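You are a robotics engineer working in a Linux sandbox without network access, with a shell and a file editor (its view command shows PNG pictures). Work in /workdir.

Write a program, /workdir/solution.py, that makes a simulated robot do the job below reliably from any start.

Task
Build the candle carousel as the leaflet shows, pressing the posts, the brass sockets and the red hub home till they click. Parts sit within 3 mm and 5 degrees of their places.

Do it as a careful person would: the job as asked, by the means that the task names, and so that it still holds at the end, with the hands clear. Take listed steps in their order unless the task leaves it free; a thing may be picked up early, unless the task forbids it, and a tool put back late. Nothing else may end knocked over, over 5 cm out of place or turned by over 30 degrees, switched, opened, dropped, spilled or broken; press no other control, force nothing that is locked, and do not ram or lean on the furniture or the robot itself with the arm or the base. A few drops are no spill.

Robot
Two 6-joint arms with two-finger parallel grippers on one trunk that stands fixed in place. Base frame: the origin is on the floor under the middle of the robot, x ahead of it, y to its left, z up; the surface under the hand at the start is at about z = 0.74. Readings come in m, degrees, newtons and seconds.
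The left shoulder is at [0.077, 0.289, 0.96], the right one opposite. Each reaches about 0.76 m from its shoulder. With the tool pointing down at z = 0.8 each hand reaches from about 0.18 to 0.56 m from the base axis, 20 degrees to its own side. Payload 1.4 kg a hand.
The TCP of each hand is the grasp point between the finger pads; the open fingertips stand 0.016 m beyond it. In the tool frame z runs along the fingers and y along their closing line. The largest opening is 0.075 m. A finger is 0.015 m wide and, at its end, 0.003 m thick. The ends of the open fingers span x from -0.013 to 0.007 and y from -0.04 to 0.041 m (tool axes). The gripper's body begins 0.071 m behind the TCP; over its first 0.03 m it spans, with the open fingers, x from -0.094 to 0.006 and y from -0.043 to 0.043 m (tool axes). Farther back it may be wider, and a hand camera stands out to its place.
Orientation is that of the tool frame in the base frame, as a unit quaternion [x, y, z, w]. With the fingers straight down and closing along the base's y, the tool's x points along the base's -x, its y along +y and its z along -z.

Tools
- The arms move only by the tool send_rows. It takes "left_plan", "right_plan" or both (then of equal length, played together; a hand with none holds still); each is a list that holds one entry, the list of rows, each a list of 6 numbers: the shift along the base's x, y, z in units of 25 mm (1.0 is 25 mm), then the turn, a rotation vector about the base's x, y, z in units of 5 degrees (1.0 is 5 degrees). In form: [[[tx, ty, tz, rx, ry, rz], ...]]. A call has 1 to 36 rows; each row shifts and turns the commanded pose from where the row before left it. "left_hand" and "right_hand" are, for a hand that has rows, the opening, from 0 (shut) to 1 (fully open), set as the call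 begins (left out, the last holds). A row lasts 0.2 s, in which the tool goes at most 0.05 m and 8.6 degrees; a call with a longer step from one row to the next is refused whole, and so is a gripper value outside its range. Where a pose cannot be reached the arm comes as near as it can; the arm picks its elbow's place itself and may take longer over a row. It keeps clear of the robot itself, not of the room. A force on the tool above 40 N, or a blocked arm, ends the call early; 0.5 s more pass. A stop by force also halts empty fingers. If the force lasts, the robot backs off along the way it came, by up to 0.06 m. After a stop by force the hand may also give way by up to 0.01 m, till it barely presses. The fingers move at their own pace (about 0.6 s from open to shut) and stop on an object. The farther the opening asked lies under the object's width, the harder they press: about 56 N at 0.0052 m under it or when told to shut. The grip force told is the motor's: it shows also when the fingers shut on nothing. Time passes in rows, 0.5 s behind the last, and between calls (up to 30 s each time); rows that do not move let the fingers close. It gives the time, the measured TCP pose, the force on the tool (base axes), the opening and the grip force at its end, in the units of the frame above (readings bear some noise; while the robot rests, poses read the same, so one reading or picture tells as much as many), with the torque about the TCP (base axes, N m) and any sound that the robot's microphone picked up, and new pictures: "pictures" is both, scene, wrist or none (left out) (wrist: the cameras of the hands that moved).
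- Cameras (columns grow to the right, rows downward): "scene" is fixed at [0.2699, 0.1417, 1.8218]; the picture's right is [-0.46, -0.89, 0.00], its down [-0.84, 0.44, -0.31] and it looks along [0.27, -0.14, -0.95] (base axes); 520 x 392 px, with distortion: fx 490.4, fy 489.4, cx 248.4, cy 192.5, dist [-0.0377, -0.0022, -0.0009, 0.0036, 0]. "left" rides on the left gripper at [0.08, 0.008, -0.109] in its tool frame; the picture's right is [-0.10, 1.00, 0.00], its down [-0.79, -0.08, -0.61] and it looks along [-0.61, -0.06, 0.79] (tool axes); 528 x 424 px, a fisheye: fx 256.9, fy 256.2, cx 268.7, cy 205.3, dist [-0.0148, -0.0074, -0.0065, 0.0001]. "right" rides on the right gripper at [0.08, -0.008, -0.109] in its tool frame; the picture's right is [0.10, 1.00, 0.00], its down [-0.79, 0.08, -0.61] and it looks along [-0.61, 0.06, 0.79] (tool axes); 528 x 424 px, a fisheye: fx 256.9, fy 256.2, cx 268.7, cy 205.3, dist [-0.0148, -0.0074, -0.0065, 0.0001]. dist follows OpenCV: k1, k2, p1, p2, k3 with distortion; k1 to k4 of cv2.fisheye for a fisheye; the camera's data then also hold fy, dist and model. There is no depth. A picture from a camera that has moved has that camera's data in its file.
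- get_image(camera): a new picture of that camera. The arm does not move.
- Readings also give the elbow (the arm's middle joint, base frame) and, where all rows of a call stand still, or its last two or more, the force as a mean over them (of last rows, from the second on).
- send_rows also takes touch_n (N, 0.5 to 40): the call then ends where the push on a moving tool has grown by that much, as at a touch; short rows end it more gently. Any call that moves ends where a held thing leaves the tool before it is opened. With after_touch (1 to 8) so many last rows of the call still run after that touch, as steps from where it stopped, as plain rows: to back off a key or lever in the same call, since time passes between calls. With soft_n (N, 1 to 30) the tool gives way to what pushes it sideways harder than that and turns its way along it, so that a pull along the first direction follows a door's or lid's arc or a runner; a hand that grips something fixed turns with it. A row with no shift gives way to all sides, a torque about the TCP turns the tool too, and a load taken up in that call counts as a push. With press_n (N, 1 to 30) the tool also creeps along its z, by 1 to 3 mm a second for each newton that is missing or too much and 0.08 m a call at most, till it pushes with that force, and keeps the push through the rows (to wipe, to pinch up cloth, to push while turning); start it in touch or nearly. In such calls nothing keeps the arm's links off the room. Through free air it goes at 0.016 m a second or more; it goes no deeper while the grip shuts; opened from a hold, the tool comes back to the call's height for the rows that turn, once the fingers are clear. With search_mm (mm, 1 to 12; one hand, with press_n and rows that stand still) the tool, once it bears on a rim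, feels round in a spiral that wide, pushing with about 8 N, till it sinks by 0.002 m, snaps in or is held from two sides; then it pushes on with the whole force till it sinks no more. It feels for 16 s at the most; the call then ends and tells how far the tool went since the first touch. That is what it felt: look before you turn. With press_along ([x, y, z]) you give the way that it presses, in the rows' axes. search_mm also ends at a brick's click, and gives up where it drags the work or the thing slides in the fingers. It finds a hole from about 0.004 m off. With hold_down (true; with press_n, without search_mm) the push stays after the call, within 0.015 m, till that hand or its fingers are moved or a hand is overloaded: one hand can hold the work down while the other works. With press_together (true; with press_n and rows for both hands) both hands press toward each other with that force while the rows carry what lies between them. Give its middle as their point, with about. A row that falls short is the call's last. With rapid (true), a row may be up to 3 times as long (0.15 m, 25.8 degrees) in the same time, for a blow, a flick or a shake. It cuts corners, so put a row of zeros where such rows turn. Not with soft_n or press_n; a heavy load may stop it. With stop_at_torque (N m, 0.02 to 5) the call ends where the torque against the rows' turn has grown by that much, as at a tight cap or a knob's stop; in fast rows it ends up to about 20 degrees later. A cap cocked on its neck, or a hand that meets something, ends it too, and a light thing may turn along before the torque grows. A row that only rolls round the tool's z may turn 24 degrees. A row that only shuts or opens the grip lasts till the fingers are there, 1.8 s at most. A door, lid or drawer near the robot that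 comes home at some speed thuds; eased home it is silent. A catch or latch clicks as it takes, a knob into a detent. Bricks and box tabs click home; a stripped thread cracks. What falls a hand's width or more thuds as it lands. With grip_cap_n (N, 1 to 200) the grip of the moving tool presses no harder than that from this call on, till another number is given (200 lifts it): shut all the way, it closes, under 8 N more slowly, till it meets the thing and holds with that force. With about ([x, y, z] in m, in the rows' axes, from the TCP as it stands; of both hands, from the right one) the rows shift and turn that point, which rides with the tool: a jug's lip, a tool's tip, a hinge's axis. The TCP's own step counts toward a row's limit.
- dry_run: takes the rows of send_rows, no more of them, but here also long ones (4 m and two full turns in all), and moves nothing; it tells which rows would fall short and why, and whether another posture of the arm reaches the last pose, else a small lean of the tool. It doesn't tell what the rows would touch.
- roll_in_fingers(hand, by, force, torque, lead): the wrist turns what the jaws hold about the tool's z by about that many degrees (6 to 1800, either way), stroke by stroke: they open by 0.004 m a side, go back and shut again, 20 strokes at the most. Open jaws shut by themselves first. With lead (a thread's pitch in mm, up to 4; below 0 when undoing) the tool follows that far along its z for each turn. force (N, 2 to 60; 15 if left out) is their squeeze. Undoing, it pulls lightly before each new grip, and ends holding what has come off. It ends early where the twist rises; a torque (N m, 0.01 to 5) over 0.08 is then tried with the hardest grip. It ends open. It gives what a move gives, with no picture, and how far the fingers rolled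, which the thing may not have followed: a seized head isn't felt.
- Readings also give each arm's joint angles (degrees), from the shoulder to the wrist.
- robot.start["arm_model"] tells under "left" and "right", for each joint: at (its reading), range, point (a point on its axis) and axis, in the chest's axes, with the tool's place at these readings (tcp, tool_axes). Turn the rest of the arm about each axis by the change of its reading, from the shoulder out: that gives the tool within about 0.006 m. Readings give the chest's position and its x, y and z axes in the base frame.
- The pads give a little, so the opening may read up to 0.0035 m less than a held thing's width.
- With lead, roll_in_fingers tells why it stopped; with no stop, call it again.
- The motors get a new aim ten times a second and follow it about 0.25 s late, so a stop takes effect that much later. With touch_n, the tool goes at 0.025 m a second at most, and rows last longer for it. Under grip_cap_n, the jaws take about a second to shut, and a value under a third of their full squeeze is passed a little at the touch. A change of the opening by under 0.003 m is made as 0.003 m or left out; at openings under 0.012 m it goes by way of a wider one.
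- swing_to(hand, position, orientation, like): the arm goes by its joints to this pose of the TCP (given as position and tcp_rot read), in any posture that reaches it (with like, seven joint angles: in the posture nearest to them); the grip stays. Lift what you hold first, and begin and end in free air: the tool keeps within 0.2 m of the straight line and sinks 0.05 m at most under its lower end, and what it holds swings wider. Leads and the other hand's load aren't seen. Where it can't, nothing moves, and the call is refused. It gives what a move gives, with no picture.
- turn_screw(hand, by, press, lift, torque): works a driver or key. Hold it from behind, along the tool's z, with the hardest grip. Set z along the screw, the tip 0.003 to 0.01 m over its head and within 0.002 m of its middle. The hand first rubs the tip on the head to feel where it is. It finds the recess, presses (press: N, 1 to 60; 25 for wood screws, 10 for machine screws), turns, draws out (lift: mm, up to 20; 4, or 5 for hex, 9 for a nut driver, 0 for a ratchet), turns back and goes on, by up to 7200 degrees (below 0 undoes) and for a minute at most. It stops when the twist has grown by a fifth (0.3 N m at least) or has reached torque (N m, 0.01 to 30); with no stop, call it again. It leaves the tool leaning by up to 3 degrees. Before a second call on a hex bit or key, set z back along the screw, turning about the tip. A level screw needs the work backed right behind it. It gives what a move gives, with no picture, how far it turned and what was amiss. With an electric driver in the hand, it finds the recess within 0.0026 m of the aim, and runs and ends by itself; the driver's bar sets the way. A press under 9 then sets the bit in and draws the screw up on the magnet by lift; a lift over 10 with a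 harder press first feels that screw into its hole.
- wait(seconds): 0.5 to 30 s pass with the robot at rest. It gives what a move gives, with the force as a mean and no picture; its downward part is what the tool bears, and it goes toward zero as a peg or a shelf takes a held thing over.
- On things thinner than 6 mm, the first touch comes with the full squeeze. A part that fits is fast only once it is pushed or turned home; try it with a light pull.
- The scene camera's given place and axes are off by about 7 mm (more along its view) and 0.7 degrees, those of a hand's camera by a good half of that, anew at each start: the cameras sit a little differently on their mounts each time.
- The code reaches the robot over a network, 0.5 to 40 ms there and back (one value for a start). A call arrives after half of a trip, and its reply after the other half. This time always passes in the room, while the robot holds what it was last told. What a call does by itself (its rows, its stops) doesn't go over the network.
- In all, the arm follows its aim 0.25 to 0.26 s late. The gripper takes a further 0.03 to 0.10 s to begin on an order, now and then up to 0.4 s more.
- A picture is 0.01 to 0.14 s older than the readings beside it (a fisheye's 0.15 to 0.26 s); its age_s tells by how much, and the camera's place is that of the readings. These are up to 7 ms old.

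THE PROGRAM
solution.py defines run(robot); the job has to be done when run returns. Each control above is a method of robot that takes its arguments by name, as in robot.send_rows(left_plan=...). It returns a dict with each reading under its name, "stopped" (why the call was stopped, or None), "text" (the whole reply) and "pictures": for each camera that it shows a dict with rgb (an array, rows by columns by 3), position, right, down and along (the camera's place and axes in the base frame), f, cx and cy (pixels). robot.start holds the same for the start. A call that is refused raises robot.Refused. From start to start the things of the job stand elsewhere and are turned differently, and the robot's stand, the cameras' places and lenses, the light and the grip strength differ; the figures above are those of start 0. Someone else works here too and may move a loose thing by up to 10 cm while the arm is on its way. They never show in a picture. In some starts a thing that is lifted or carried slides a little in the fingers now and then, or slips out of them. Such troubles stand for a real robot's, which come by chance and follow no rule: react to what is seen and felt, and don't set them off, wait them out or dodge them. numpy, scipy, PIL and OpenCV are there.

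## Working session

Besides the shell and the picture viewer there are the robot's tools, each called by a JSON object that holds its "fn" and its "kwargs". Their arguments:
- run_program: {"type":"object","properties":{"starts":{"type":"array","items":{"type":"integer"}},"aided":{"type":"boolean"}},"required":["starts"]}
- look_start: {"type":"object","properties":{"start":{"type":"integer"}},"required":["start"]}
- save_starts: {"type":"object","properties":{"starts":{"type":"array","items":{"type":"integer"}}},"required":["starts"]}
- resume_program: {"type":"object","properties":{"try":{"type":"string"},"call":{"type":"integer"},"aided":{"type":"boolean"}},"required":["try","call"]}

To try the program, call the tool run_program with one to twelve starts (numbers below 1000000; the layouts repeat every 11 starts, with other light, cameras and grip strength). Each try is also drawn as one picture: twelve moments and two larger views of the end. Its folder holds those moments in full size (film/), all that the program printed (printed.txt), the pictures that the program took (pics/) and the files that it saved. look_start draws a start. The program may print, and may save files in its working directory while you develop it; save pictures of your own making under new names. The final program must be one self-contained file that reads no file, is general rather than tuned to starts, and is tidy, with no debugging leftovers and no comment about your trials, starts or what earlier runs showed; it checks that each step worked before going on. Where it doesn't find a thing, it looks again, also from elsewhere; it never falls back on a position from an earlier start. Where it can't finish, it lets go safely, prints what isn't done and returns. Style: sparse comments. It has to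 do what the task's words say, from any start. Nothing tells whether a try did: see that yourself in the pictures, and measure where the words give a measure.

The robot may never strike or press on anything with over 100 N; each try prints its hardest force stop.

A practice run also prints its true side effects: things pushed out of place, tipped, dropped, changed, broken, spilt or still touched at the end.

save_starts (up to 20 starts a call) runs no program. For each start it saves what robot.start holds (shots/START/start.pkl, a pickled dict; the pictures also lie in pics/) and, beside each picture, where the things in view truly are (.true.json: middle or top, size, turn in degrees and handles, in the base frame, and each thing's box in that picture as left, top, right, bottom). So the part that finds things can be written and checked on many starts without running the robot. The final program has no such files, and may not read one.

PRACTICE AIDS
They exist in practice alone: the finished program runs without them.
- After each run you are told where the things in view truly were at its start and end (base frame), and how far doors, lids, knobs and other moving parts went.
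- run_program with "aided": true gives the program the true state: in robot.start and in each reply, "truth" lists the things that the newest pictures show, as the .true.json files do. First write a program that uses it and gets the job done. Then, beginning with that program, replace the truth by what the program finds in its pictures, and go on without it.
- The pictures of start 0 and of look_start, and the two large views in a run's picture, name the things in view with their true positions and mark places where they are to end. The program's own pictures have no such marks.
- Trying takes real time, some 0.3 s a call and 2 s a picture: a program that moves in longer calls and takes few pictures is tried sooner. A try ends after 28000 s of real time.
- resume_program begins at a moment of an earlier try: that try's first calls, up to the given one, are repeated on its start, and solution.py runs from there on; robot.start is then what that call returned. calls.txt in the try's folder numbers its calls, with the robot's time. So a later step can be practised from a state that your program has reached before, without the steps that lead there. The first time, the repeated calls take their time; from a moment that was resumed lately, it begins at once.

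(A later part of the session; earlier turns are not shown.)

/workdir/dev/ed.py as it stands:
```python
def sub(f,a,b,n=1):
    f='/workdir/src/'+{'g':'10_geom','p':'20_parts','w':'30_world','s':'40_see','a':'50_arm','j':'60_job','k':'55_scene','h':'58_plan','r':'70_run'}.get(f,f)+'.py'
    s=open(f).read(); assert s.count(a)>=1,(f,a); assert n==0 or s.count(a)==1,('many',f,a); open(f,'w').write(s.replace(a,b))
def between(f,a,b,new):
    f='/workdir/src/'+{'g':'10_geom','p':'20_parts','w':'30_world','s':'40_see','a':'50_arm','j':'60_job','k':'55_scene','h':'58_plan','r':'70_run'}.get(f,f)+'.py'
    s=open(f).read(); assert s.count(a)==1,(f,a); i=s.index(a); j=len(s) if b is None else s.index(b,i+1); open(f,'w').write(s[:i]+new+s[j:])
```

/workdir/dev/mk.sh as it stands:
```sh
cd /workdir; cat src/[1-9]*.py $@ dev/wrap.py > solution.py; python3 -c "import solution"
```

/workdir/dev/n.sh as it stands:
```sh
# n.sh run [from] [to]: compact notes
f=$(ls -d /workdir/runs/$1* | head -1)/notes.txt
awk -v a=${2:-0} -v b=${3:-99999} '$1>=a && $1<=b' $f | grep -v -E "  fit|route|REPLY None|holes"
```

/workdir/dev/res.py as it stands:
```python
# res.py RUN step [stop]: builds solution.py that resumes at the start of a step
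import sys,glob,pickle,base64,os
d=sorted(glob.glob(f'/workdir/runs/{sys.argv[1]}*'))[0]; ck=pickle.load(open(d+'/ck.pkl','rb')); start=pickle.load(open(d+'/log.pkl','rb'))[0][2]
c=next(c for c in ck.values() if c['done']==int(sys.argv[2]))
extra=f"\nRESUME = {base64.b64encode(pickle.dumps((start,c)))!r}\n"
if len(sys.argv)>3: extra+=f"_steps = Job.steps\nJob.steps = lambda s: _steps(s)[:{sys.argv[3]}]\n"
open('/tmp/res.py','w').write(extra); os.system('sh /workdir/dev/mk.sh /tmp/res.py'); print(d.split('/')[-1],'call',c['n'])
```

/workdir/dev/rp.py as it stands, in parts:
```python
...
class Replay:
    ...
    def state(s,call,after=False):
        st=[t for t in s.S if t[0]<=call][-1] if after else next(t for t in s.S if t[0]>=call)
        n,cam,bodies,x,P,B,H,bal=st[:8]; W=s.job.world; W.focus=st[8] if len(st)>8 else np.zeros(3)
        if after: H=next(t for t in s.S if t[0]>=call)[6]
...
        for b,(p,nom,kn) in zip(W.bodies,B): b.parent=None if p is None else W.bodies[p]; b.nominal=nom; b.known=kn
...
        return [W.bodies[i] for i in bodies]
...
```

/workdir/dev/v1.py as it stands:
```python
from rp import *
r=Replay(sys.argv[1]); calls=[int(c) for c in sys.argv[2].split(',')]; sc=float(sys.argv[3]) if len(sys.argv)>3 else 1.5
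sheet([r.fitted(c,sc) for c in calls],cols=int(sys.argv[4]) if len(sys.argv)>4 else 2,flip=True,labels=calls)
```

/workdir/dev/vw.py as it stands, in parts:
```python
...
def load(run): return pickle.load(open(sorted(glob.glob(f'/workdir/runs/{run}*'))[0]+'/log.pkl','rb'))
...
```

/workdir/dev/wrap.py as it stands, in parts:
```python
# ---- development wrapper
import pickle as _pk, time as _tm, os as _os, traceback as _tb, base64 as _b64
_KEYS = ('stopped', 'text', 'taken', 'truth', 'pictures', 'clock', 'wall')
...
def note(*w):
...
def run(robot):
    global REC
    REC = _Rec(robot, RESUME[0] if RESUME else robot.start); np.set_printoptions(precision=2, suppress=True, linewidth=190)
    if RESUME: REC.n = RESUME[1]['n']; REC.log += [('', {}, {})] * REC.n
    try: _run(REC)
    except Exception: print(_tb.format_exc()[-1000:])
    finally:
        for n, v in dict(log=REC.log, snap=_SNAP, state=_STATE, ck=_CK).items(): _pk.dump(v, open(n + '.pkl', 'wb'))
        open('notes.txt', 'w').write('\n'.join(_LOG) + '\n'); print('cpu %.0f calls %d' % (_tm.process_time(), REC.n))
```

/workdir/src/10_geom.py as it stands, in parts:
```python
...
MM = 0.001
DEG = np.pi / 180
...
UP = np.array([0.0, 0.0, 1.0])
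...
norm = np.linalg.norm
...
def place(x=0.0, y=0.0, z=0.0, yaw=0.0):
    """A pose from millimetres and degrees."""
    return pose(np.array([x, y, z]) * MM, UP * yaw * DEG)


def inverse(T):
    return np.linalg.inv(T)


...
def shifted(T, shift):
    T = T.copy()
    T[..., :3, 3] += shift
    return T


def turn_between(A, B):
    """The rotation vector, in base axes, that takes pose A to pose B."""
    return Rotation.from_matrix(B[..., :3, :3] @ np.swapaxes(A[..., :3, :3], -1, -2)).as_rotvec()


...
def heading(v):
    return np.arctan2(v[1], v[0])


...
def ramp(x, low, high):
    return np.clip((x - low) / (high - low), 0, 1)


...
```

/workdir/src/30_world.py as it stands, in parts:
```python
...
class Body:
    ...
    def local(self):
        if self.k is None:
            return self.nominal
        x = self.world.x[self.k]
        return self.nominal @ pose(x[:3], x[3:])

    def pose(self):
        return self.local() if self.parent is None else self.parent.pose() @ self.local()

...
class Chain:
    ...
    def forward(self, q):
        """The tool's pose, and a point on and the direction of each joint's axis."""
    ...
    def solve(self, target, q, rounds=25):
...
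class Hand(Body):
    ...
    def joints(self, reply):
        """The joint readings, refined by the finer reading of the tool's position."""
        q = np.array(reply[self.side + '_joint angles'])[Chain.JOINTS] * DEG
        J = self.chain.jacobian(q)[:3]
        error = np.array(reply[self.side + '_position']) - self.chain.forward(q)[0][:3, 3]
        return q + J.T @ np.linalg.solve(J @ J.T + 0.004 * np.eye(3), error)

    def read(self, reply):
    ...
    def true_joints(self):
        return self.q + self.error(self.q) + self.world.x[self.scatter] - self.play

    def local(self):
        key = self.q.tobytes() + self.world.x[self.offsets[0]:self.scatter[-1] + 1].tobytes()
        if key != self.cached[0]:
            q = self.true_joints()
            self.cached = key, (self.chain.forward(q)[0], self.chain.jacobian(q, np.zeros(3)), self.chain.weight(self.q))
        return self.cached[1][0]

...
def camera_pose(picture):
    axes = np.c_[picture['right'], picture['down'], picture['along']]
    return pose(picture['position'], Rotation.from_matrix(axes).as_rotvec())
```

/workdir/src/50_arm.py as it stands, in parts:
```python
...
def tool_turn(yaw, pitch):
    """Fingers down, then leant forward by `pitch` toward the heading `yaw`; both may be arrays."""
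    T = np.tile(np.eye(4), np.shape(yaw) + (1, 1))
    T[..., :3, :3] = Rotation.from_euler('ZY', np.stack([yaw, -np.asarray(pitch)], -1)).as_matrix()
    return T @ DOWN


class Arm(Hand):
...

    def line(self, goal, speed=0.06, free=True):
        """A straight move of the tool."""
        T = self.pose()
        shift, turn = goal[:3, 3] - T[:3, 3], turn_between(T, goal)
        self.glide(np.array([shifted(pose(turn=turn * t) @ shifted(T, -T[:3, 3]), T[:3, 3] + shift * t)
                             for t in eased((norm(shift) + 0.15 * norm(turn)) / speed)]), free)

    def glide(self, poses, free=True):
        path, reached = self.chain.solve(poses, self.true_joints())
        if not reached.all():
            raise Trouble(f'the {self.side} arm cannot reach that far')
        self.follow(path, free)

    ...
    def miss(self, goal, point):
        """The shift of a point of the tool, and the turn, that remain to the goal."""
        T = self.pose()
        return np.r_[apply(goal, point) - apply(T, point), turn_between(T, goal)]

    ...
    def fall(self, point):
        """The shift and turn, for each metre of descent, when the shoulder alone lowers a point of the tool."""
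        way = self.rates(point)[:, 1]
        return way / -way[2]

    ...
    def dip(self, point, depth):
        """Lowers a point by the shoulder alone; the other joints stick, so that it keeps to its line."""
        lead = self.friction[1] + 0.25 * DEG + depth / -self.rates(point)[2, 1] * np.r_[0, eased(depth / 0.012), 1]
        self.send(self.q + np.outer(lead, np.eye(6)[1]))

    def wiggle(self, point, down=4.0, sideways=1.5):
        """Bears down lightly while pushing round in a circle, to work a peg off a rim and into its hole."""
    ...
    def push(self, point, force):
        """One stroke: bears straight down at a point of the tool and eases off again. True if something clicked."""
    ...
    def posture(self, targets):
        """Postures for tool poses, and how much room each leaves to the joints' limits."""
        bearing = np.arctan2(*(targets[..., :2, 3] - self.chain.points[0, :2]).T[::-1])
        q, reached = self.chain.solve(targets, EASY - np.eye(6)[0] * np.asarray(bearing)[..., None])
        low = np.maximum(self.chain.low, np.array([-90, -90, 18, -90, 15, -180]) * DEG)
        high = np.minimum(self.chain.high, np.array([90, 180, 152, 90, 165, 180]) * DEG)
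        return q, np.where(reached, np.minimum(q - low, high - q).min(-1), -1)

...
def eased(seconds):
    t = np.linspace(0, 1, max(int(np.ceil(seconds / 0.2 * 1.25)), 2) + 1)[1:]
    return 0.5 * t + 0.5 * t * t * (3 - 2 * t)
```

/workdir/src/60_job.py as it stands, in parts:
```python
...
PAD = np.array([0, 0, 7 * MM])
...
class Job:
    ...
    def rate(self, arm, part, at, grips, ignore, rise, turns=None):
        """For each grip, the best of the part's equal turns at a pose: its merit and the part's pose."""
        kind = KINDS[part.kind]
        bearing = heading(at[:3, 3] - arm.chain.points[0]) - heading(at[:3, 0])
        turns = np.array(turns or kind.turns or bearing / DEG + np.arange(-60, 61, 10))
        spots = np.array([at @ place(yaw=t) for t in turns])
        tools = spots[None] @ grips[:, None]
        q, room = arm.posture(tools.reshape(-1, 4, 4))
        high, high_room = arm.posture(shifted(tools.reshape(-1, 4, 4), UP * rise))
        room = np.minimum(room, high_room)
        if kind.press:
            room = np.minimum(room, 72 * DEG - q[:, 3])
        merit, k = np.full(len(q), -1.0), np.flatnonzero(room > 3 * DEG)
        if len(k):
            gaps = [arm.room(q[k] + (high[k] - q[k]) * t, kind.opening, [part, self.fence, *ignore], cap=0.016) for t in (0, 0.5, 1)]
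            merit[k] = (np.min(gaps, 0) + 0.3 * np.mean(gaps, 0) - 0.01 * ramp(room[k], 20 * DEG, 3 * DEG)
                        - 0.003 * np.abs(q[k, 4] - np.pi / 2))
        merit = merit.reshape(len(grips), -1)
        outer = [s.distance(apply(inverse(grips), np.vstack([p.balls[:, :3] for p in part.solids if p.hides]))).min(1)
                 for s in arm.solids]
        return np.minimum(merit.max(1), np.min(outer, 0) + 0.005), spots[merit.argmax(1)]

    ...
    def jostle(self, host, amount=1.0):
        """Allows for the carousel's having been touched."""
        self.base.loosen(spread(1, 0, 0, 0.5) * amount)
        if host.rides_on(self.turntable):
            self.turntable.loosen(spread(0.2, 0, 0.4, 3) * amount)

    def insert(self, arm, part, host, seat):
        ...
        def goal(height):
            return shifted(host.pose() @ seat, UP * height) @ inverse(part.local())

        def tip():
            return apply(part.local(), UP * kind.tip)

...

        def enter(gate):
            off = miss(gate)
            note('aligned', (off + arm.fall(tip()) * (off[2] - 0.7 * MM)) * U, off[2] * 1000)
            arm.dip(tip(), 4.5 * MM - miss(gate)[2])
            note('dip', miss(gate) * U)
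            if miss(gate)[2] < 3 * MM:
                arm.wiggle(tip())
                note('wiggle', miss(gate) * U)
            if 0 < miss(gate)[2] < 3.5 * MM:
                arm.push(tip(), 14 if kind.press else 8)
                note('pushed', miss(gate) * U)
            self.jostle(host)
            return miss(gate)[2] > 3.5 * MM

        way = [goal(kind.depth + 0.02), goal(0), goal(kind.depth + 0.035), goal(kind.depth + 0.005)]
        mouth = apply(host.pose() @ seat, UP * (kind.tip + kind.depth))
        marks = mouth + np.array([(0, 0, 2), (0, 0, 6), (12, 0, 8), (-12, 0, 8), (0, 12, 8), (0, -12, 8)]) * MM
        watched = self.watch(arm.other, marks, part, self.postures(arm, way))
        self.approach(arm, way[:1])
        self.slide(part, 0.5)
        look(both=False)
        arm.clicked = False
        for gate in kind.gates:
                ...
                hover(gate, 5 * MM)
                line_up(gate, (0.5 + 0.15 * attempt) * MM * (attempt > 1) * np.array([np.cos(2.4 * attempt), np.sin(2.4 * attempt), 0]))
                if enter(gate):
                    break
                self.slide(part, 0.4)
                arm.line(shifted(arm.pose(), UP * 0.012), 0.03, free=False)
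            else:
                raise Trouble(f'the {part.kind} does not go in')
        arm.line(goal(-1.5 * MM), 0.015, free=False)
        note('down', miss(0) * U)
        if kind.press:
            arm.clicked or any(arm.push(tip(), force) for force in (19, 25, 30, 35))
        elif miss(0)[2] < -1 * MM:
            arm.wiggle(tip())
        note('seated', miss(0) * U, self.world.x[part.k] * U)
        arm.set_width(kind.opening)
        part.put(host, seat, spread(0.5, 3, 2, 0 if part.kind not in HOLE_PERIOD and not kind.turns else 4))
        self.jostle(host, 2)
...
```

View /workdir/view/a.png

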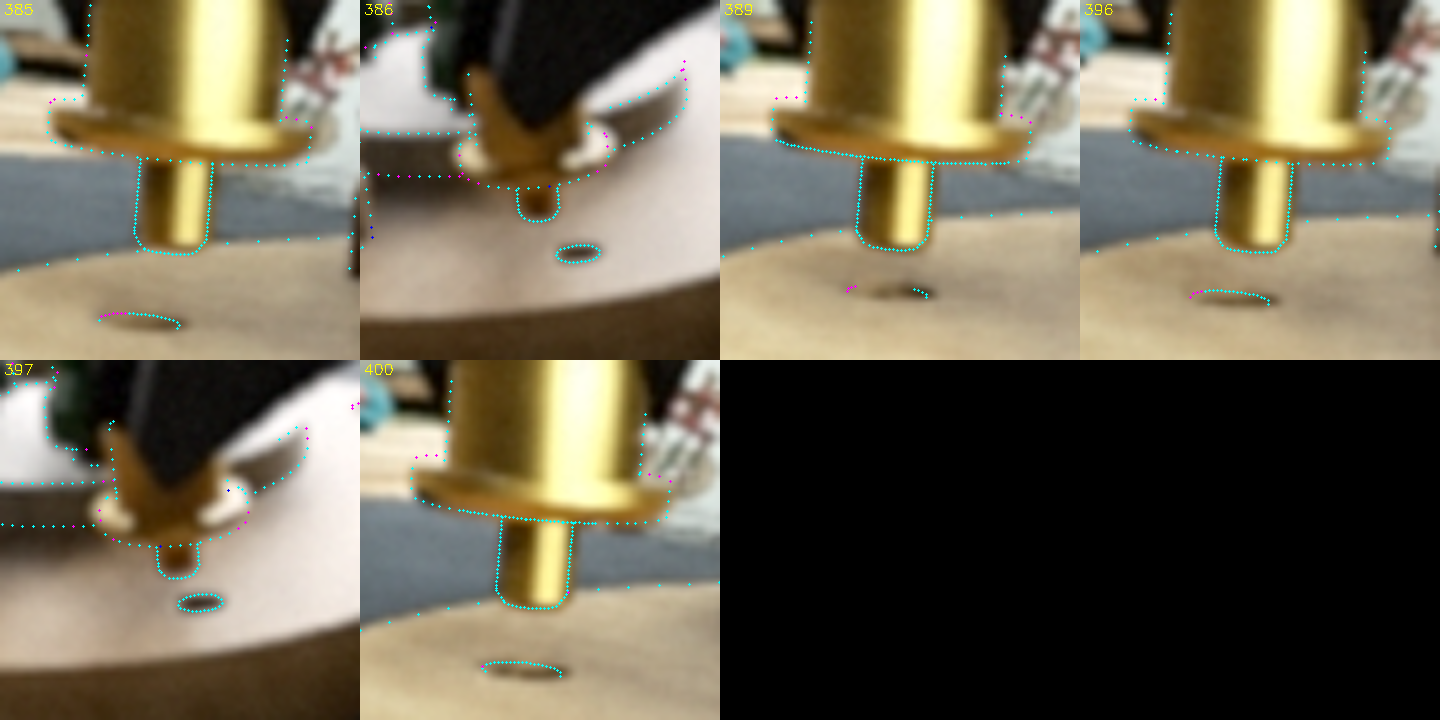

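```bash
cd /workdir/dev; sh n.sh 018_start5 | tail -8; echo; sh n.sh 018_start8 | tail -8;  echo; sh n.sh 018_start7 | tail -6; echo; sh n.sh 018_start6 | awk '/STEP 6/{f=1} /STEP 7/{f=0} f'; cat rp.py
```

```text
326 aim [8.3]
326 watch 2.25 12 1189
330 shifted base 0.538 0.726
333 hover [3.2 0.5 -9.5 0.9 -0.7 -0.2] 6.44
336 hover [5.5 1.6 -4.1 0.5 -0.9 -0.3] 7.17
340 hover [3.4 0.2 -7.4 0.3 -0.7 -0.2] 5.89
343 shifted base 0.129 0.472
343 hover [6.2 -0.1 -4.4 0.3 -0.2 0.6] 7.66

260 seated [-0.38 -0.52 0.14 -0.07 0.10 0.06] [-0.37 0.07 0.77 -0.51 -0.53 0.04]
265 placed tree [0.17 0.04 -0.32 0.09 0.20 0.00] 0.866 [506.2 25.7 776.0]
265 STEP 6 bar cpu 38 wall 324
265 plan bar 15 0.326 8.04
276 grip miss [-0.08 -0.45 -0.00 -0.14 0.09 0.23]
278 width 0.0246 59.2
280 in hand [0.0 0.8 1.6 -0.5 0.1 -0.0] 0.653
280 aim [-1000.0]

268 placed tree [0.32 0.08 -0.25 0.16 0.51 -0.00] 0.766 [473.1 -11.8 774.8]
268 STEP 6 bar cpu 42 wall 343
268 plan bar 3 4.31 19.1
278 grip miss [-0.22 0.66 -0.99 -0.00 0.20 0.13]
280 width 0.0248 52.8
281 REPLY stopped in row 7 (right hand): the held thing left the tool; the commanded pose is now the measured one {'stopped in row 7 (right hand)': 'the held thing left the tool; the commanded pose is now the measured one'}

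299 STEP 6 bar cpu 47 wall 388
299 plan bar 3 4.19 16.9
310 grip miss [0.25 -0.37 0.11 -0.27 -0.24 0.04]
312 width 0.0247 57.7
314 in hand [0.05 0.37 0.53 0.04 -0.18 0.02] 0.661
314 aim [17.1]
314 watch 2.76 108 419
322 hover [-1.5 -3.5 -10.0 -0.4 0.3 -0.5] 3.68
326 hover [-1.2 -0.0 -15.6 0.2 0.2 -0.1] 1.07
330 hover [1.5 -1.2 -1.4 0.3 -0.6 -0.2] 2.01
333 hover [0.4 0.1 -3.1 0.1 -0.6 -0.0] 0.594
339 aligned [0.28 -0.18 0.70 0.10 -1.01 0.04] -1.8
340 dip [0.3 -0.0 9.9 0.5 -2.0 0.1]
343 hover [0.1 -0.8 3.6 0.2 -1.3 -0.1] 1.09
346 hover [0.65 0.11 -0.32 0.09 -0.90 -0.09] 0.748
350 hover [0.3 0.8 -4.1 0.2 -0.2 -0.1] 1.25
353 hover [-1.0 -0.1 -4.1 -0.3 -0.0 -0.0] 0.611
354 aligned [-0.27 0.26 0.70 -0.10 -0.61 -0.03] -3.43
355 dip [-0.4 0.2 -1.9 -0.2 -0.3 -0.0]
356 wiggle [0.4 1.4 7.0 0.3 -1.2 0.0]
357 down [0.33 -0.18 -0.87 -0.07 -0.32 0.20]
357 seated [0.33 -0.18 -0.87 -0.07 -0.32 0.20] [0.1 -2.0 -0.8 -0.5 -0.5 -0.1]
362 placed bar [-0.01 0.38 -0.35 -0.20 0.08 -0.15] 0.849 [457.1 -43.4 891.7]
from lib import *
class Replay:
    def __init__(s,run):
        run=sorted(glob.glob(f'/workdir/runs/{run}*'))[0].split('/')[-1]
        s.run=run; s.L=load(run); s.S=pickle.load(open(f'/workdir/runs/{run}/state.pkl','rb')); s.snap=pickle.load(open(f'/workdir/runs/{run}/snap.pkl','rb'))
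        fs=[f for f in sorted(glob.glob(f'/workdir/runs/{run}/pics/*.png'),key=lambda f:int(f.split('/')[-1].split('_')[0])) if not f.split('/')[-1].startswith('000')]
        s.files={}
        fs=fs[::-1]
        for i,(n,k,r) in list(enumerate(s.L))[:0:-1]:
            for c in r.get('pictures',{}):
                f=next(f for f in fs if f.endswith(c+'.png')); fs.remove(f); s.files[i]=(c,f)
        class R: start=s.L[0][2]
        s.job=Job(R)
    def rgb(s,call): return np.array(Image.open(s.files[call][1]).convert('RGB'))
    def state(s,call,after=False):
        st=[t for t in s.S if t[0]<=call][-1] if after else next(t for t in s.S if t[0]>=call)
        n,cam,bodies,x,P,B,H,bal=st[:8]; W=s.job.world; W.focus=st[8] if len(st)>8 else np.zeros(3)
        if after: H=next(t for t in s.S if t[0]>=call)[6]
        W.x=(st[9] if after and len(st)>9 else x).copy(); W.P=None if P is None else P.astype(float)
        for b,(p,nom,kn) in zip(W.bodies,B): b.parent=None if p is None else W.bodies[p]; b.nominal=nom; b.known=kn
        for h,(q,play,w) in zip([b for b in W.bodies if b.kind=='hand'],H): h.q,h.play,h.width=q,play,w; h.fingers[0].nominal=pose((0,-w/2,0)); h.fingers[1].nominal=pose((0,w/2,0))
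        return [W.bodies[i] for i in bodies]
    def shot(s,call):
        c,f=s.files[call]; p=dict(s.L[call][2]['pictures'][c],rgb=s.rgb(call)); cam=s.job.cameras[c]
        st=next((t for t in s.S if s.job.world.bodies[t[1]] is cam),None)
        if st: cam.balance=st[7]
        return Shot(cam,p)
    def fitted(s,call,scale=1,last=True):
        im=cv2.resize(s.rgb(call),None,fx=scale,fy=scale,interpolation=cv2.INTER_CUBIC)
        for n,cam,label,uv,wt,plain in s.snap:
            if n==call:
                for u,a,pl in zip(uv,wt,plain):
                    cv2.circle(im,tuple(int(v) for v in np.round((u+0.5)*scale-0.5)),1 if scale>2 else 0,(0,255,255) if a>0.5 else (0,0,255) if pl else (255,0,255),-1)
        return im
```

```bash
cd /workdir/dev; export OMP_NUM_THREADS=1; cat > t13.py <<'E'
from rp import *
r=Replay('018_start8'); J=r.job; r.state(280,after=True); arm=J.arms['right']; part=J.things['bar']
print('base',J.base.pose()[:3,3],heading(J.base.pose()[:3,0])/DEG,'bar',part.pose()[:3,3],heading(part.pose()[:3,0])/DEG)
print('q',arm.true_joints()/DEG, arm.chain.low/DEG, arm.chain.high/DEG)
g=inverse(part.local())
for t in (0,180):
  for h in (0,0.03,0.059):
    T=shifted(J.base.pose()@place(0,0,152.8,t),UP*h)@g
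    q,room=arm.posture(T[None]); print(t,h,q/DEG,room/DEG)
r=Replay('018_start5'); J=r.job; r.state(343,after=True); arm=J.arms['right']
print('base',J.base.pose()[:3,3],heading(J.base.pose()[:3,0])/DEG); print('q',arm.true_joints()/DEG, arm.pose()[:3,3])
E
python3 t13.py; awk '$1>=317' ../runs/018_start5/notes.txt | cut -c1-200; python3 v1.py 018_start5 330,333,340,343
```

```text
base [ 0.52 -0.01  0.74] 1.6285588380750622 bar [ 0.4  -0.31  0.78] 3.073277330255501
q [ 16.12  36.45 107.49  49.3  132.54 107.74] [-148.  -88.    2.  -88.    2. -118.] [173. 118. 175.  88. 178. 118.]
0 0 [[ 39.92  72.78  12.91  88.   126.2  118.  ]] [-57.3]
0 0.03 [[ 39.65  71.34   8.89  88.   127.53 118.  ]] [-57.3]
0 0.059 [[ 39.42  70.19   4.59  88.   128.73 118.  ]] [-57.3]
180 0 [[ 23.06  55.1   44.17  64.14  52.9  -62.81]] [23.86]
180 0.03 [[ 23.06  57.55  32.65  73.21  52.9  -62.81]] [14.65]
180 0.059 [[ 23.07  73.61   2.    88.    52.9  -62.79]] [-57.3]
base [ 0.52 -0.02  0.74] -3.2473304271734507
q [ 19.43  74.08  34.86  43.97  53.08 -47.45] [ 0.6  -0.03  0.79]
318   fit right tray:0.86/88 cand:0.90/12 cand:0.90/28 cand:0.84/29 sock:0.75/45 sock:0.77/45 sock:0.78/39 s2.6
320   fit right tray:0.83/73 cand:0.92/0 cand:0.90/19 cand:0.78/16 sock:0.84/42 sock:0.82/41 sock:0.65/40 s1.8
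322 grip miss [-0.42 0.23 -0.66 0.04 -0.00 -0.01]
324 width 0.0193 57.7
326   fit right sock:0.84/42 s0.6
326 in hand [0.13 -0.20 -0.15 -0.17 -0.00 0.00] 0.844
326 aim [8.3]
326 watch 2.25 12 1189
326 route 2 0 1
327 route 3 0 5
330   fit right base:0.89/65 turn:0.58/263 bar:0.57/36 post:0.49/40 post:0.83/63 tree:0.89/81 tree:0.81/75 tree:0.58/41 s9.1
330   fit right base:0.90/62 turn:0.58/256 bar:0.57/36 post:0.88/53 post:0.83/71 tree:0.86/79 tree:0.90/68 tree:0.58/36 s3.6
330 shifted base 0.538 0.726
330   fit right sock:0.85/46 s0.6
332   fit right base:0.87/59 turn:0.58/267 bar:0.79/24 post:0.87/38 post:0.84/55 tree:0.89/84 tree:0.90/74 tree:0.51/39 s7.3
332   fit right base:0.89/59 turn:0.58/266 bar:0.81/23 post:0.89/37 post:0.84/55 tree:0.88/84 tree:0.90/74 tree:0.51/39 s2.2
332   fit right sock:0.84/58 s1.0
333   fit left base:0.88/95 turn:0.77/184 bar:0.91/69 post:0.88/45 post:0.80/82 tree:0.82/20 tree:0.85/24 tree:0.81/27 s5.1
333   fit left sock:0.86/23 s0.6
333 hover [3.2 0.5 -9.5 0.9 -0.7 -0.2] 6.44
336   fit right base:0.87/54 turn:0.58/258 bar:0.84/22 post:0.87/54 post:0.84/50 tree:0.88/77 tree:0.91/63 tree:0.49/34 s2.3
336   fit right sock:0.83/69 s0.4
336 hover [5.5 1.6 -4.1 0.5 -0.9 -0.3] 7.17
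339   fit right base:0.83/58 turn:0.57/266 bar:0.81/24 post:0.88/41 post:0.84/53 tree:0.91/81 tree:0.89/71 tree:0.48/37 s5.3
339   fit right sock:0.84/61 s0.5
340   fit left base:0.87/97 turn:0.78/183 bar:0.90/69 post:0.88/44 post:0.78/81 tree:0.84/17 tree:0.83/23 tree:0.82/26 s1.9
340   fit left sock:0.83/23 s0.3
340 hover [3.4 0.2 -7.4 0.3 -0.7 -0.2] 5.89
343   fit right base:0.03/62 turn:0.12/255 bar:0.19/22 post:0.19/35 post:0.15/54 tree:0.12/83 tree:0.16/79 tree:0.17/36 s1.7
343   fit right base:0.16/57 turn:0.45/255 bar:0.81/22 post:0.77/51 post:0.80/53 tree:0.41/77 tree:0.44/68 tree:0.39/33 s6.2
343   fit right turn:0.45/254 bar:0.81/22 post:0.78/51 post:0.79/52 tree:0.43/79 tree:0.48/68 tree:0.38/33 s6.5
343 shifted base 0.129 0.472
343   fit right sock:0.83/62 s0.6
343 hover [6.2 -0.1 -4.4 0.3 -0.2 0.6] 7.66
```

View /workdir/view/a.png

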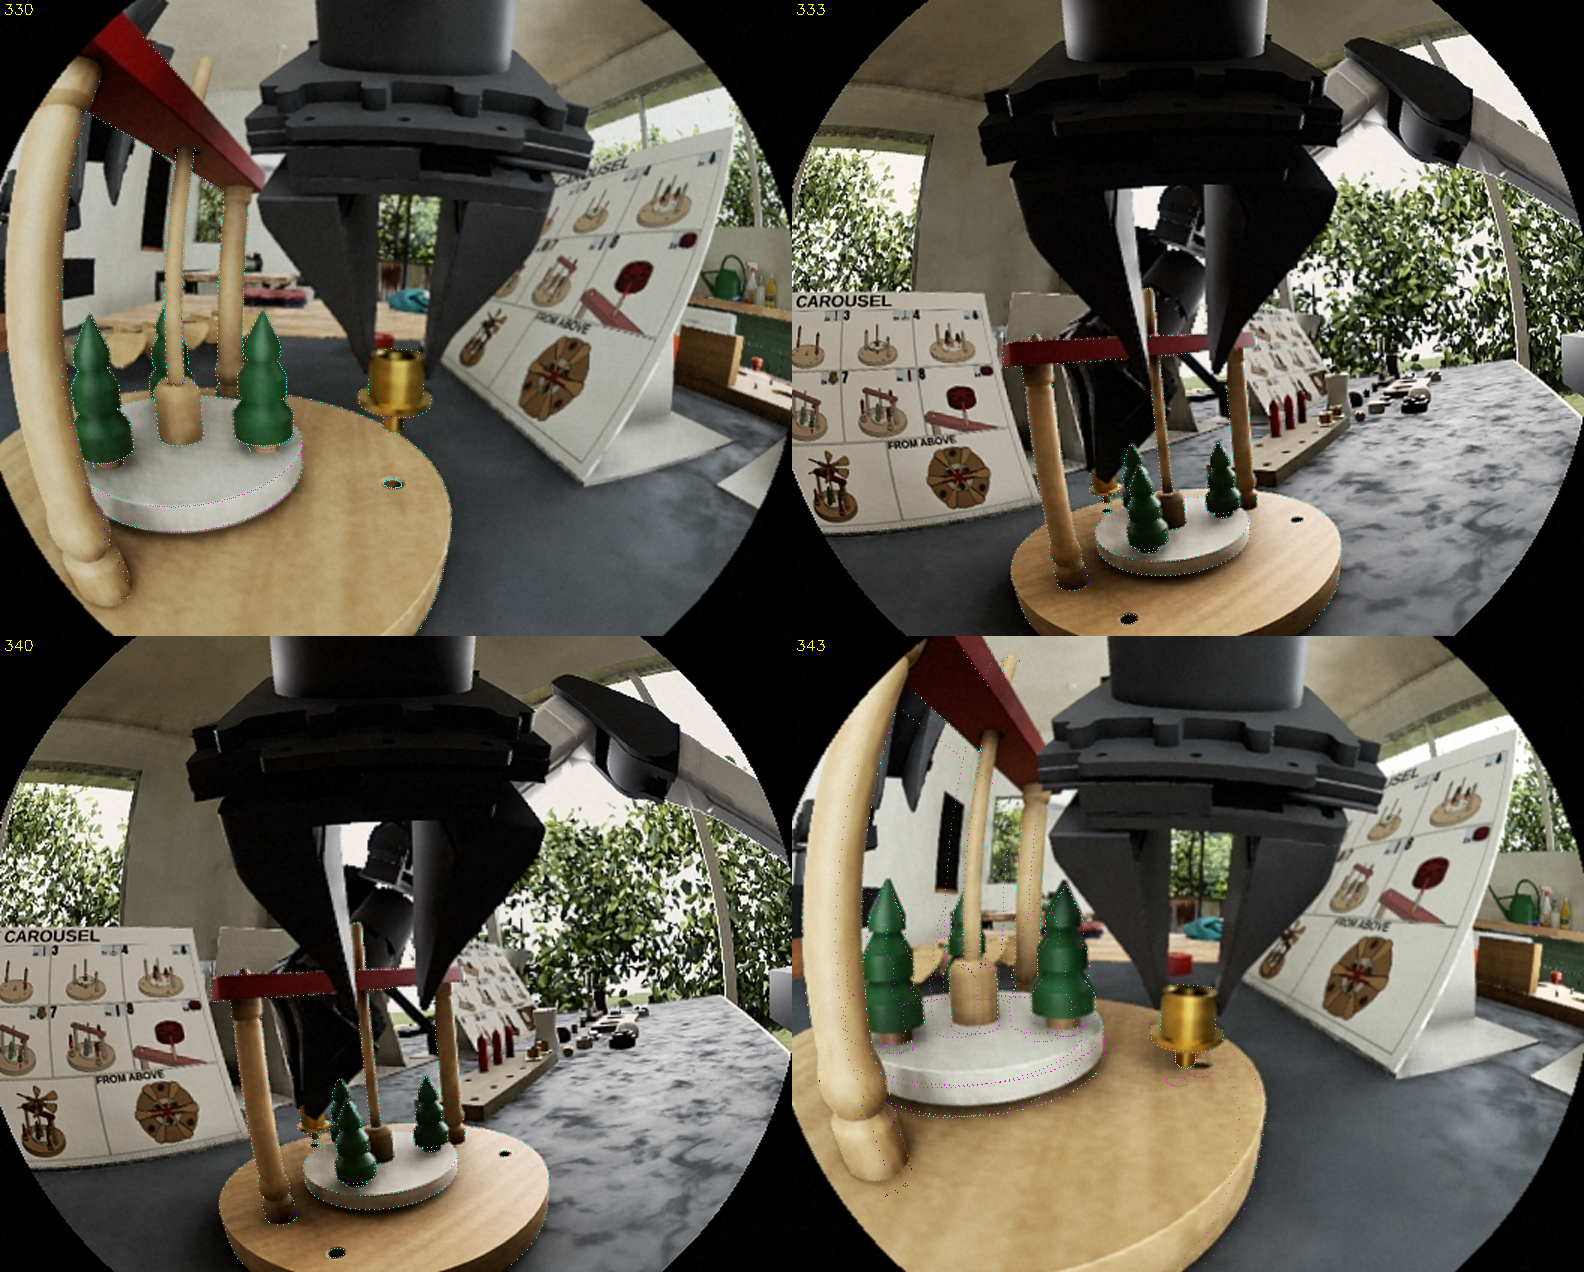

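```bash
cd /workdir/dev; export OMP_NUM_THREADS=1; cat > t14.py <<'E'
from rp import *
r=Replay(sys.argv[1]); a,b=int(sys.argv[2]),int(sys.argv[3]); side=sys.argv[4]
np.set_printoptions(precision=1,suppress=True,linewidth=200)
for i in range(a,b+1):
    n,k,rep=r.L[i]
    if side+'_plan' in k:
        rows=np.array(k[side+'_plan'][0]); print(i,len(rows),'rows',rows.sum(0)*[25,25,25,5,5,5],'pos',np.array(rep[side+'_position'])*1000,'q',np.array(rep[side+'_joint angles'])[[0,1,3,4,5,6]],'F',rep[side+'_contact_force'],'t',rep['clock'], rep.get('stopped') or '')
    elif n=='get_image': print(i,k,rep.get('clock'), [(c,p.get('age_s')) for c,p in rep['pictures'].items()])
E
python3 t14.py 018_start5 327 345 right; python3 - <<'E'
from rp import *
r=Replay('018_start5')
for i in (330,340,343):
    print(i,[(t['name'],t.get('middle',t.get('top')),t.get('turn')) for t in r.L[i][2].get('truth',[]) if 'base' in t['name'] or 'bar' in t['name']])
E
```

```text
328 6 rows [ 0.8 51.2 63.7 -0.1  0.2 16.8] pos [ 545.7 -331.8  867. ] q [ -4.7  28.6 100.4  13.3  84.6  -9.5] F [-0.3, -0.3, -3.0] t 480.8 
329 21 rows [ 31.9 281.7 -82.3   8.7   5.4  68.5] pos [591.2 -49.7 816.4] q [ 18.6  68.9  38.6  48.8  55.4 -48.1] F [-8.9, -3.6, 0.3] t 485.5 
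330 {'camera': 'right'} None [('right', 0.17)]
331 6 rows [  6.3  -4.2 -18.2   0.4   1.2  -1.4] pos [593.5 -49.4 800.6] q [ 18.4  72.7  34.7  49.9  54.9 -48.1] F [-5.4, -1.6, 1.0] t 487.8 
332 {'camera': 'right'} None [('right', 0.159)]
333 {'camera': 'left'} None [('left', 0.224)]
334 4 rows [ 9.3 -2.9  7.5  1.4 -0.6 -1.6] pos [598.2 -49.9 804.2] q [ 18.1  73.6  32.3  50.5  54.3 -47.6] F [-0.9, 0.8, 0.8] t 490.0 
335 4 rows [ 1.6 11.4 12.5 -0.6 -4.3  2.6] pos [590.2 -48.9 795.4] q [ 18.5  71.9  37.6  47.9  54.3 -48.2] F [-5.1, -2.4, -1.5] t 491.3 
336 {'camera': 'right'} None [('right', 0.171)]
337 5 rows [ -5.3  -9.3 -11.2  -0.7   4.7  -2.5] pos [599.8 -48.5 804.9] q [ 18.2  75.   29.4  52.1  54.4 -47.8] F [0.5, 0.4, 0.0] t 493.2 
338 3 rows [11.3  5.  18.2  1.3 -5.   1.1] pos [594.4 -48.8 798.9] q [ 18.3  72.7  35.2  48.9  54.3 -47.8] F [-2.0, -0.5, -1.6] t 494.3 
339 {'camera': 'right'} None [('right', 0.166)]
340 {'camera': 'left'} None [('left', 0.244)]
341 4 rows [ -7.4  -5.1 -16.8  -1.2   3.7  -0.4] pos [601.2 -48.  803. ] q [ 18.2  75.9  28.1  52.4  54.4 -47.8] F [0.4, 0.3, 1.0] t 496.2 
342 3 rows [ 9.2  5.2 16.3  1.3 -3.9  0.3] pos [598.8 -47.3 799.5] q [ 18.3  72.9  35.1  47.8  54.3 -47.8] F [-2.8, -1.1, -1.9] t 497.3 
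343 {'camera': 'right'} None [('right', 0.168)]
330 [('carousel base', None, None), ('cross bar', None, None)]
340 [('carousel base', None, None), ('cross bar', None, None)]
343 [('carousel base', None, None), ('cross bar', None, None)]Traceback (most recent call last):
  File "/workdir/dev/t14.py", line 5, in <module>
    n,k,rep=r.L[i]
            ~~~^^^
IndexError: list index out of range
```

```bash
cd /workdir/dev; export OMP_NUM_THREADS=1; python3 - <<'E'
from rp import *
import glob
np.set_printoptions(precision=2,suppress=True,linewidth=200)
r=Replay('018_start5')
print(r.L[343][2].keys()); print(r.L[343][2]['truth'][0]); print(r.L[330][2]['truth'][0])
for run in ('018_start4','018_start5','018_start6'):
  r=Replay(run); J=r.job; last=None; out=[]
  for i,(n,k,rep) in enumerate(r.L):
    if 'right_position' in rep: last=rep
    if n=='get_image' and k['camera']!='scene':
        s=k['camera']; a=J.arms[s]; T=a.chain.forward(a.joints(last))[0]@a.camera.nominal; C=camera_pose(rep['pictures'][s])
        out.append((i,*((C[:3,3]-T[:3,3])*1000),*(turn_between(T,C)/DEG)))
  out=np.array(out); d=norm(out[:,4:],axis=1); print(run,np.percentile(d,[50,90,99])); print(out[np.argsort(-d)[:4]])
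E
```

```text
dict_keys(['stopped', 'taken', 'truth', 'pictures', 'wall'])
{'name': 'carousel base', 'centre': [0.499, -0.036, 0.765], 'size': [0.224, 0.224, 0.05], 'yaw': -96.0, 'tilt': 0, 'foot_top_z': [0.74, 0.79]}
{'name': 'carousel base', 'centre': [0.499, -0.036, 0.765], 'size': [0.224, 0.224, 0.05], 'yaw': -96.0, 'tilt': 0, 'foot_top_z': [0.74, 0.79]}
018_start4 [0.14 0.19 0.23]
[[335.    -0.79  -1.01  -0.11  -0.06   0.21   0.09]
 [286.    -1.05  -1.43   0.18  -0.08   0.22   0.01]
 [418.    -0.73  -0.25   0.21   0.07   0.18   0.1 ]
 [343.    -0.93  -1.15  -0.24  -0.08   0.19   0.05]]
018_start5 [0.1  0.17 0.23]
[[282.    -1.47   0.49   0.06  -0.13   0.19   0.09]
 [211.    -0.55  -0.11   0.45  -0.19   0.12   0.02]
 [200.    -0.67   0.3    0.14  -0.17   0.12  -0.05]
 [274.    -1.34   0.7    0.05  -0.07   0.2   -0.01]]
018_start6 [0.08 0.16 0.21]
[[ 44.     0.35   0.79  -0.68   0.19  -0.13  -0.07]
 [192.     0.41   0.76  -0.86   0.18  -0.1   -0.07]
 [598.    -0.26   0.48  -0.86   0.17  -0.07  -0.11]
 [544.     0.04   0.39  -0.63   0.14  -0.1   -0.12]]
```

```bash
cd /workdir/dev; export OMP_NUM_THREADS=1; python3 - <<'E'
from rp import *
import json,glob
np.set_printoptions(precision=1,suppress=True,linewidth=200)
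for s in range(11):
    f=glob.glob(f'/workdir/shots/{s}/pics/*scene.true.json')
    if f:
        t=json.load(open(f[0])); t=t if isinstance(t,list) else t.get('things',t)
        print(s,[(x['name'][:9],x['centre'][:2],x['yaw']) for x in t if x['name'] in('carousel base','cross bar') or 'turnt' in x['name']])
r=Replay('018_start8'); J=r.job; r.state(280,after=True); arm=J.arms['right']; print(J.base.pose()[:3,3]*1000)
print([x['centre'] for x in r.L[280][2]['truth'] if 'base' in x['name']], J.world.x[arm.offsets]/DEG)
for gy in (-15,-30,-45,-60):
  for pitch in (32,44,52,60):
    g=place(0,gy,11.5,90)@tool_turn(0.0,pitch*DEG)@pose(-PAD)
    xs=np.arange(0.44,0.62,0.005)
    q,room=arm.posture(np.array([pose((x,-0.04,0.74+0.1528+0.054))@g for x in xs]))
    print(gy,pitch,'max x',xs[room>3*DEG].max() if (room>3*DEG).any() else None,end=' | ')
  print()
E
```

```text
0 [('carousel ', [0.484, -0.053], -90.0), ('turntable', [0.603, 0.161], -97.0), ('cross bar', [0.385, -0.33], -100.0)]
1 [('carousel ', [0.502, -0.034], -93.0), ('turntable', [0.562, 0.169], -93.0), ('cross bar', [0.384, -0.299], -80.0)]
2 [('carousel ', [0.538, -0.04], -89.0), ('turntable', [0.623, 0.176], -100.0), ('cross bar', [0.367, -0.28], -116.0)]
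3 [('carousel ', [0.492, -0.046], -89.0), ('turntable', [0.554, 0.153], -82.0), ('cross bar', [0.396, -0.309], -99.0)]
4 [('carousel ', [0.471, -0.027], -90.0), ('turntable', [0.576, 0.164], -87.0), ('cross bar', [0.402, -0.26], -110.0)]
5 [('carousel ', [0.499, -0.036], -95.0), ('turntable', [0.577, 0.193], -90.0), ('cross bar', [0.397, -0.307], -71.0)]
6 [('carousel ', [0.464, -0.04], -84.0), ('turntable', [0.586, 0.194], -92.0), ('cross bar', [0.397, -0.315], -78.0)]
7 [('carousel ', [0.493, -0.041], -95.0), ('turntable', [0.595, 0.155], -90.0), ('cross bar', [0.365, -0.303], -75.0)]
8 [('carousel ', [0.53, -0.028], -91.0), ('turntable', [0.554, 0.179], -92.0), ('cross bar', [0.395, -0.323], -90.0)]
9 [('carousel ', [0.529, -0.039], -96.0), ('turntable', [0.543, 0.188], -84.0), ('cross bar', [0.426, -0.305], -106.0)]
10 [('carousel ', [0.496, -0.037], -92.0), ('turntable', [0.556, 0.167], -80.0), ('cross bar', [0.43, -0.317], -67.0)]
[522.7  -6.8 739.6]
[[0.53, -0.028, 0.765]] [ 3.1 -0.8  0.2 -2.8  0.8 -0. ]
-15 32 max x 0.51 | -15 44 max x 0.54 | -15 52 max x 0.5550000000000002 | -15 60 max x 0.5700000000000001 | 
-30 32 max x 0.5150000000000001 | -30 44 max x 0.54 | -30 52 max x 0.5550000000000002 | -30 60 max x 0.5700000000000001 | 
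-45 32 max x 0.5150000000000001 | -45 44 max x 0.54 | -45 52 max x 0.5550000000000002 | -45 60 max x 0.5700000000000001 | 
-60 32 max x 0.52 | -60 44 max x 0.5450000000000002 | -60 52 max x 0.5550000000000002 | -60 60 max x 0.5650000000000002 | 
```

```bash
cd /workdir/dev; export OMP_NUM_THREADS=1; python3 - <<'E'
from ed import *
between('a','    def line(self, goal','    def glide(self','''    def line(self, goal, speed=0.06, free=True):
        """A straight move of the tool, slowed where it asks much of the joints."""
        T, q = self.pose(), self.true_joints()
        shift, turn = goal[:3, 3] - T[:3, 3], turn_between(T, goal)
        length = max(norm(shift) + 0.15 * norm(turn), 0.25 * np.abs(self.chain.solve(goal, q)[0] - q).max())
        self.glide(np.array([shifted(pose(turn=turn * t) @ shifted(T, -T[:3, 3]), T[:3, 3] + shift * t)
                             for t in eased(length / speed)]), free)

''')
between('j','        def enter(gate):','        way = [goal','''        def enter(gate):
            off = miss(gate)
            note('aligned', (off + arm.fall(tip()) * (off[2] - 0.7 * MM)) * U, off[2] * 1000)
            arm.dip(tip(), (4.5 if gate == kind.gates[-1] else 9) * MM - miss(gate)[2])
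            note('dip', miss(gate) * U)
            if miss(gate)[2] < 3 * MM:
                arm.wiggle(tip())
                note('wiggle', miss(gate) * U)
            for force in (19, 27) if kind.press else (8,):
                if (1 if force > 20 else 0) * MM < miss(gate)[2] < 3.5 * MM and not arm.clicked:
                    arm.push(tip(), force)
                    note('pushed', miss(gate) * U)
            self.jostle(host)
            return arm.clicked or miss(gate)[2] > 3.5 * MM

''')
sub('j','''        arm.line(goal(-1.5 * MM), 0.015, free=False)
''','''        if not arm.clicked:
            arm.line(goal(-1.5 * MM), 0.015, free=False)
''')
sub('j','''- 0.003 * np.abs(q[k, 4] - np.pi / 2))''','''- 0.003 * np.abs(q[k, 4] - np.pi / 2) - 0.004 * ramp(q[k, 2], 55 * DEG, 30 * DEG))''')
s=open('wrap.py').read()
s=s.replace("print(_tb.format_exc()[-1000:])","print(' < '.join(f.name for f in _tb.extract_tb(_sys.exc_info()[2])[::-1][:5]), _tb.format_exc().strip().split('\\n')[-1]); open('tb.txt', 'w').write(_tb.format_exc())").replace("import pickle as _pk,","import sys as _sys, pickle as _pk,")
open('wrap.py','w').write(s)
E
python3 res.py 018_start4 8
```

```text
018_start4 call 359
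```

{"fn": "resume_program", "kwargs": {"try": "018_start4", "call": 359, "aided": true}}

```text
start 4: the program ran to its end; ended at 655 s after 72 calls; force stops 0; side effects: carousel cup2 is still touched; picture: runs/019_start4/film.png
truly, at the start (base frame, m): carousel base middle [0.471, -0.027, 0.765], turned -90.0 degrees; turntable middle [0.576, 0.164, 0.825], turned -87.0 degrees; fir tree middle [0.565, -0.228, 0.785], turned 0.0 degrees; small candle middle [0.618, -0.352, 0.782], turned 0.0 degrees; fir tree middle [0.565, -0.278, 0.785], turned 0.0 degrees; small candle middle [0.618, -0.402, 0.782], turned 0.0 degrees; fir tree middle [0.566, -0.328, 0.785], turned 0.0 degrees; small candle middle [0.618, -0.452, 0.782], turned 0.0 degrees; cross bar middle [0.402, -0.26, 0.746], turned -110.0 degrees; vane middle [0.397, 0.414, 0.766], turned 5.0 degrees; vane middle [0.401, 0.369, 0.766], turned 5.0 degrees; vane middle [0.405, 0.324, 0.766], turned 5.0 degrees; vane middle [0.408, 0.279, 0.766], turned 5.0 degrees; vane middle [0.412, 0.235, 0.766], turned 5.0 degrees; vane middle [0.416, 0.19, 0.766], turned 5.0 degrees; turned post middle [0.617, -0.252, 0.828], turned 0.0 degrees
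truly, at the end (base frame, m): carousel base middle [0.471, -0.027, 0.765], turned -90.0 degrees; turntable middle [0.471, -0.027, 0.853], turned 86.0 degrees; fir tree middle [0.508, -0.03, 0.802], turned 156.0 degrees; small candle middle [0.616, -0.352, 0.782], turned 0.0 degrees; fir tree middle [0.45, -0.058, 0.802], turned 122.0 degrees; small candle middle [0.616, -0.402, 0.782], turned 0.0 degrees; fir tree middle [0.455, 0.006, 0.802], turned 21.0 degrees; small candle middle [0.616, -0.452, 0.782], turned 0.0 degrees; cross bar middle [0.471, -0.028, 0.9], turned -90.0 degrees; vane middle [0.397, 0.414, 0.766], turned 5.0 degrees; vane middle [0.401, 0.369, 0.766], turned 5.0 degrees; vane middle [0.405, 0.324, 0.766], turned 5.0 degrees; vane middle [0.408, 0.279, 0.766], turned 5.0 degrees; vane middle [0.412, 0.235, 0.766], turned 5.0 degrees; vane middle [0.416, 0.19, 0.766], turned 5.0 degrees; turned post middle [0.47, -0.105, 0.83], turned 20.0 degrees
send < push < <genexpr> < insert < fit_part <run_path>.Trouble: the right arm stopped: stopped in row 14 (right hand): the arm was blocked; the commanded pose is now the measured one
cpu 17 calls 431
```

```bash
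cd /workdir/dev; export OMP_NUM_THREADS=1; sh n.sh 019; ls ../runs/019_start4/pics | head -5; ls ../runs/019_start4/pics | wc -l; python3 t14.py 019 425 431 right;  python3 t14.py 019 390 396 right
```

```text
359 STEP 8 socket cpu 1 wall 401
359 plan socket 9 11.1 10.6
372 grip miss [-0.21 0.06 -0.35 0.29 0.25 -0.04]
374 width 0.0193 57
376 in hand [-1.00 0.32 0.11 -0.10 -0.73 -0.02] 0.788
376 aim [10.8]
376 watch 2.72 84 840
384 hover [-3.8 -6.5 -9.4 -1.0 0.6 -0.1] 4.08
388 hover [-1.6 -1.2 -4.1 -0.3 0.1 0.5] 0.427
388 aligned [-0.42 -0.01 0.70 0.01 -0.26 0.47] -3.35
389 dip [-0.46 0.15 1.17 0.07 -0.32 0.49]
390 wiggle [-0.1 0.2 2.6 0.1 -0.4 0.4]
391 push 19 [410.1 53.0 786.6] False
391 pushed [0.7 1.4 5.9 0.3 -0.7 0.5]
392 down [1.0 0.9 -3.9 -0.2 0.1 -0.0]
393 push 19 [409.4 53.3 786.2] False
394 push 25 [408.7 52.6 783.3] True
394 seated [1.8 1.6 -1.5 0.0 -0.1 -0.0] [-1.6 0.6 0.3 0.1 -2.5 -0.2]
399 placed socket [0.2 0.1 1.4 -0.9 -2.6 0.0] 0.608 [411.7 56.7 762.0]
399 STEP 9 socket cpu 10 wall 496
399 plan socket 5 10.2 8.96
410 grip miss [0.09 -0.78 0.92 0.05 0.02 0.00]
412 width 0.0192 56.9
414 in hand [0.25 0.03 0.91 0.18 0.28 0.03] 0.839
414 aim [6.8]
414 watch 2.54 26 247
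421 hover [-2.5 -0.2 -4.6 -0.2 0.1 0.3] 1.35
425 hover [-1.7 -1.6 -4.4 -0.6 0.3 -0.1] 0.34
425 aligned [0.03 -0.33 0.70 -0.24 -0.26 -0.13] -3.65
426 dip [0.4 0.1 2.6 -0.1 -0.4 -0.1]
427 wiggle [0.3 0.1 3.0 -0.1 -0.4 -0.1]
428 push 19 [410.0 -91.8 786.0] False
428 pushed [0.0 0.2 5.9 -0.1 -0.5 -0.1]
429 down [0.4 0.1 -3.9 0.1 0.1 0.0]
430 push 19 [409.5 -91.4 785.2] False
431 REPLY stopped in row 14 (right hand): the arm was blocked; the commanded pose is now the measured one {'heard': 'snap', 'stops so far': 1, 'stopped in row 14 (right hand)': 'the arm was blocked; the commanded pose is now the measured one'}
405_left.json
405_left.png
410_right.json
410_right.png
412_right.json
38
425 {'camera': 'right'} None [('right', 0.168)]
426 7 rows [ -6.9  -5.7 -19.5  -1.6   2.5  -0.1] pos [ 414.9 -102.5  790.5] q [ 34.6  24.9 132.7 -18.8 108.6  19.4] F [-4.1, -1.8, 5.0] t 637.4 
427 18 rows [ 4.5  3.  10.5  0.4 -1.8  0.9] pos [ 415.1 -102.6  790.1] q [ 34.6  25.  132.7 -18.9 108.6  19.4] F [-1.5, 0.5, 1.2] t 641.5 
428 18 rows [ 1.3  0.7  2.6  0.3 -0.4 -0. ] pos [ 415.4 -102.6  787.3] q [ 34.6  25.6 132.6 -19.3 108.6  19.4] F [-1.1, 0.8, -1.4] t 645.6 
429 6 rows [ -7.6  -3.3 -20.5  -1.6   0.2  -0.2] pos [ 413.9 -100.9  786.4] q [ 35.2  25.8 133.1 -20.3 109.3  19.4] F [-4.6, -1.4, 9.6] t 647.4 
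430 18 rows [ 6.4  5.  16.8  1.3 -0.7  0.3] pos [ 414.4 -101.2  786.4] q [ 35.1  25.8 133.  -20.3 109.3  19.4] F [-2.4, -0.6, 1.6] t 651.5 
431 22 rows [ 0.5 -0.3  0.   0.  -0.  -0.1] pos [ 413.9 -101.7  782.9] q [ 35.   26.5 133.  -20.5 109.1  19.4] F [1.0, -0.7, 1.8] t 655.1 stopped in row 14 (right hand): the arm was blocked; the commanded pose is now the measured one
390 18 rows [ 4.   3.8 14.3  0.7 -1.7  0.8] pos [420.   44.8 791.5] q [ 44.1  37.6 122.6 -37.3  91.    0.6] F [-1.8, 0.7, 1.3] t 573.6 
391 24 rows [ 0.8  1.   2.6  0.4 -0.3  0.1] pos [419.3  43.7 788.2] q [ 44.   38.  122.6 -37.3  91.    0.6] F [0.3, 0.4, -1.4] t 578.9 
392 6 rows [ -8.9  -3.3 -24.2  -1.    0.6   2. ] pos [418.3  44.3 787.4] q [ 44.1  38.4 123.4 -39.5  90.7   0.2] F [-4.7, -3.4, 8.4] t 580.6 
393 24 rows [ 7.2  2.8 20.1  1.2 -1.1 -1.5] pos [418.8  44.  787.8] q [ 44.   38.3 123.5 -39.5  90.8   0.3] F [-1.2, -0.1, 1.6] t 586.0 
394 30 rows [ 0.5 -0.3  0.4  0.1 -0.  -0.2] pos [418.   43.2 784.8] q [ 44.   38.7 123.4 -39.4  90.8   0.3] F [-1.1, 0.4, -0.5] t 592.5 
395 1 rows [-0.8 -0.8 -3.  -0.3  0.3 -0. ] pos [418.   43.2 784.7] q [ 44.   38.7 123.5 -39.5  90.8   0.3] F [-0.4, 0.9, -0.4] t 593.2 
396 1 rows [ 0.  0.  0.  0. -0.  0.] pos [418.   43.2 784.8] q [ 44.   38.7 123.4 -39.4  90.8   0.3] F [-0.3, -0.4, -1.3] t 594.1 
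```

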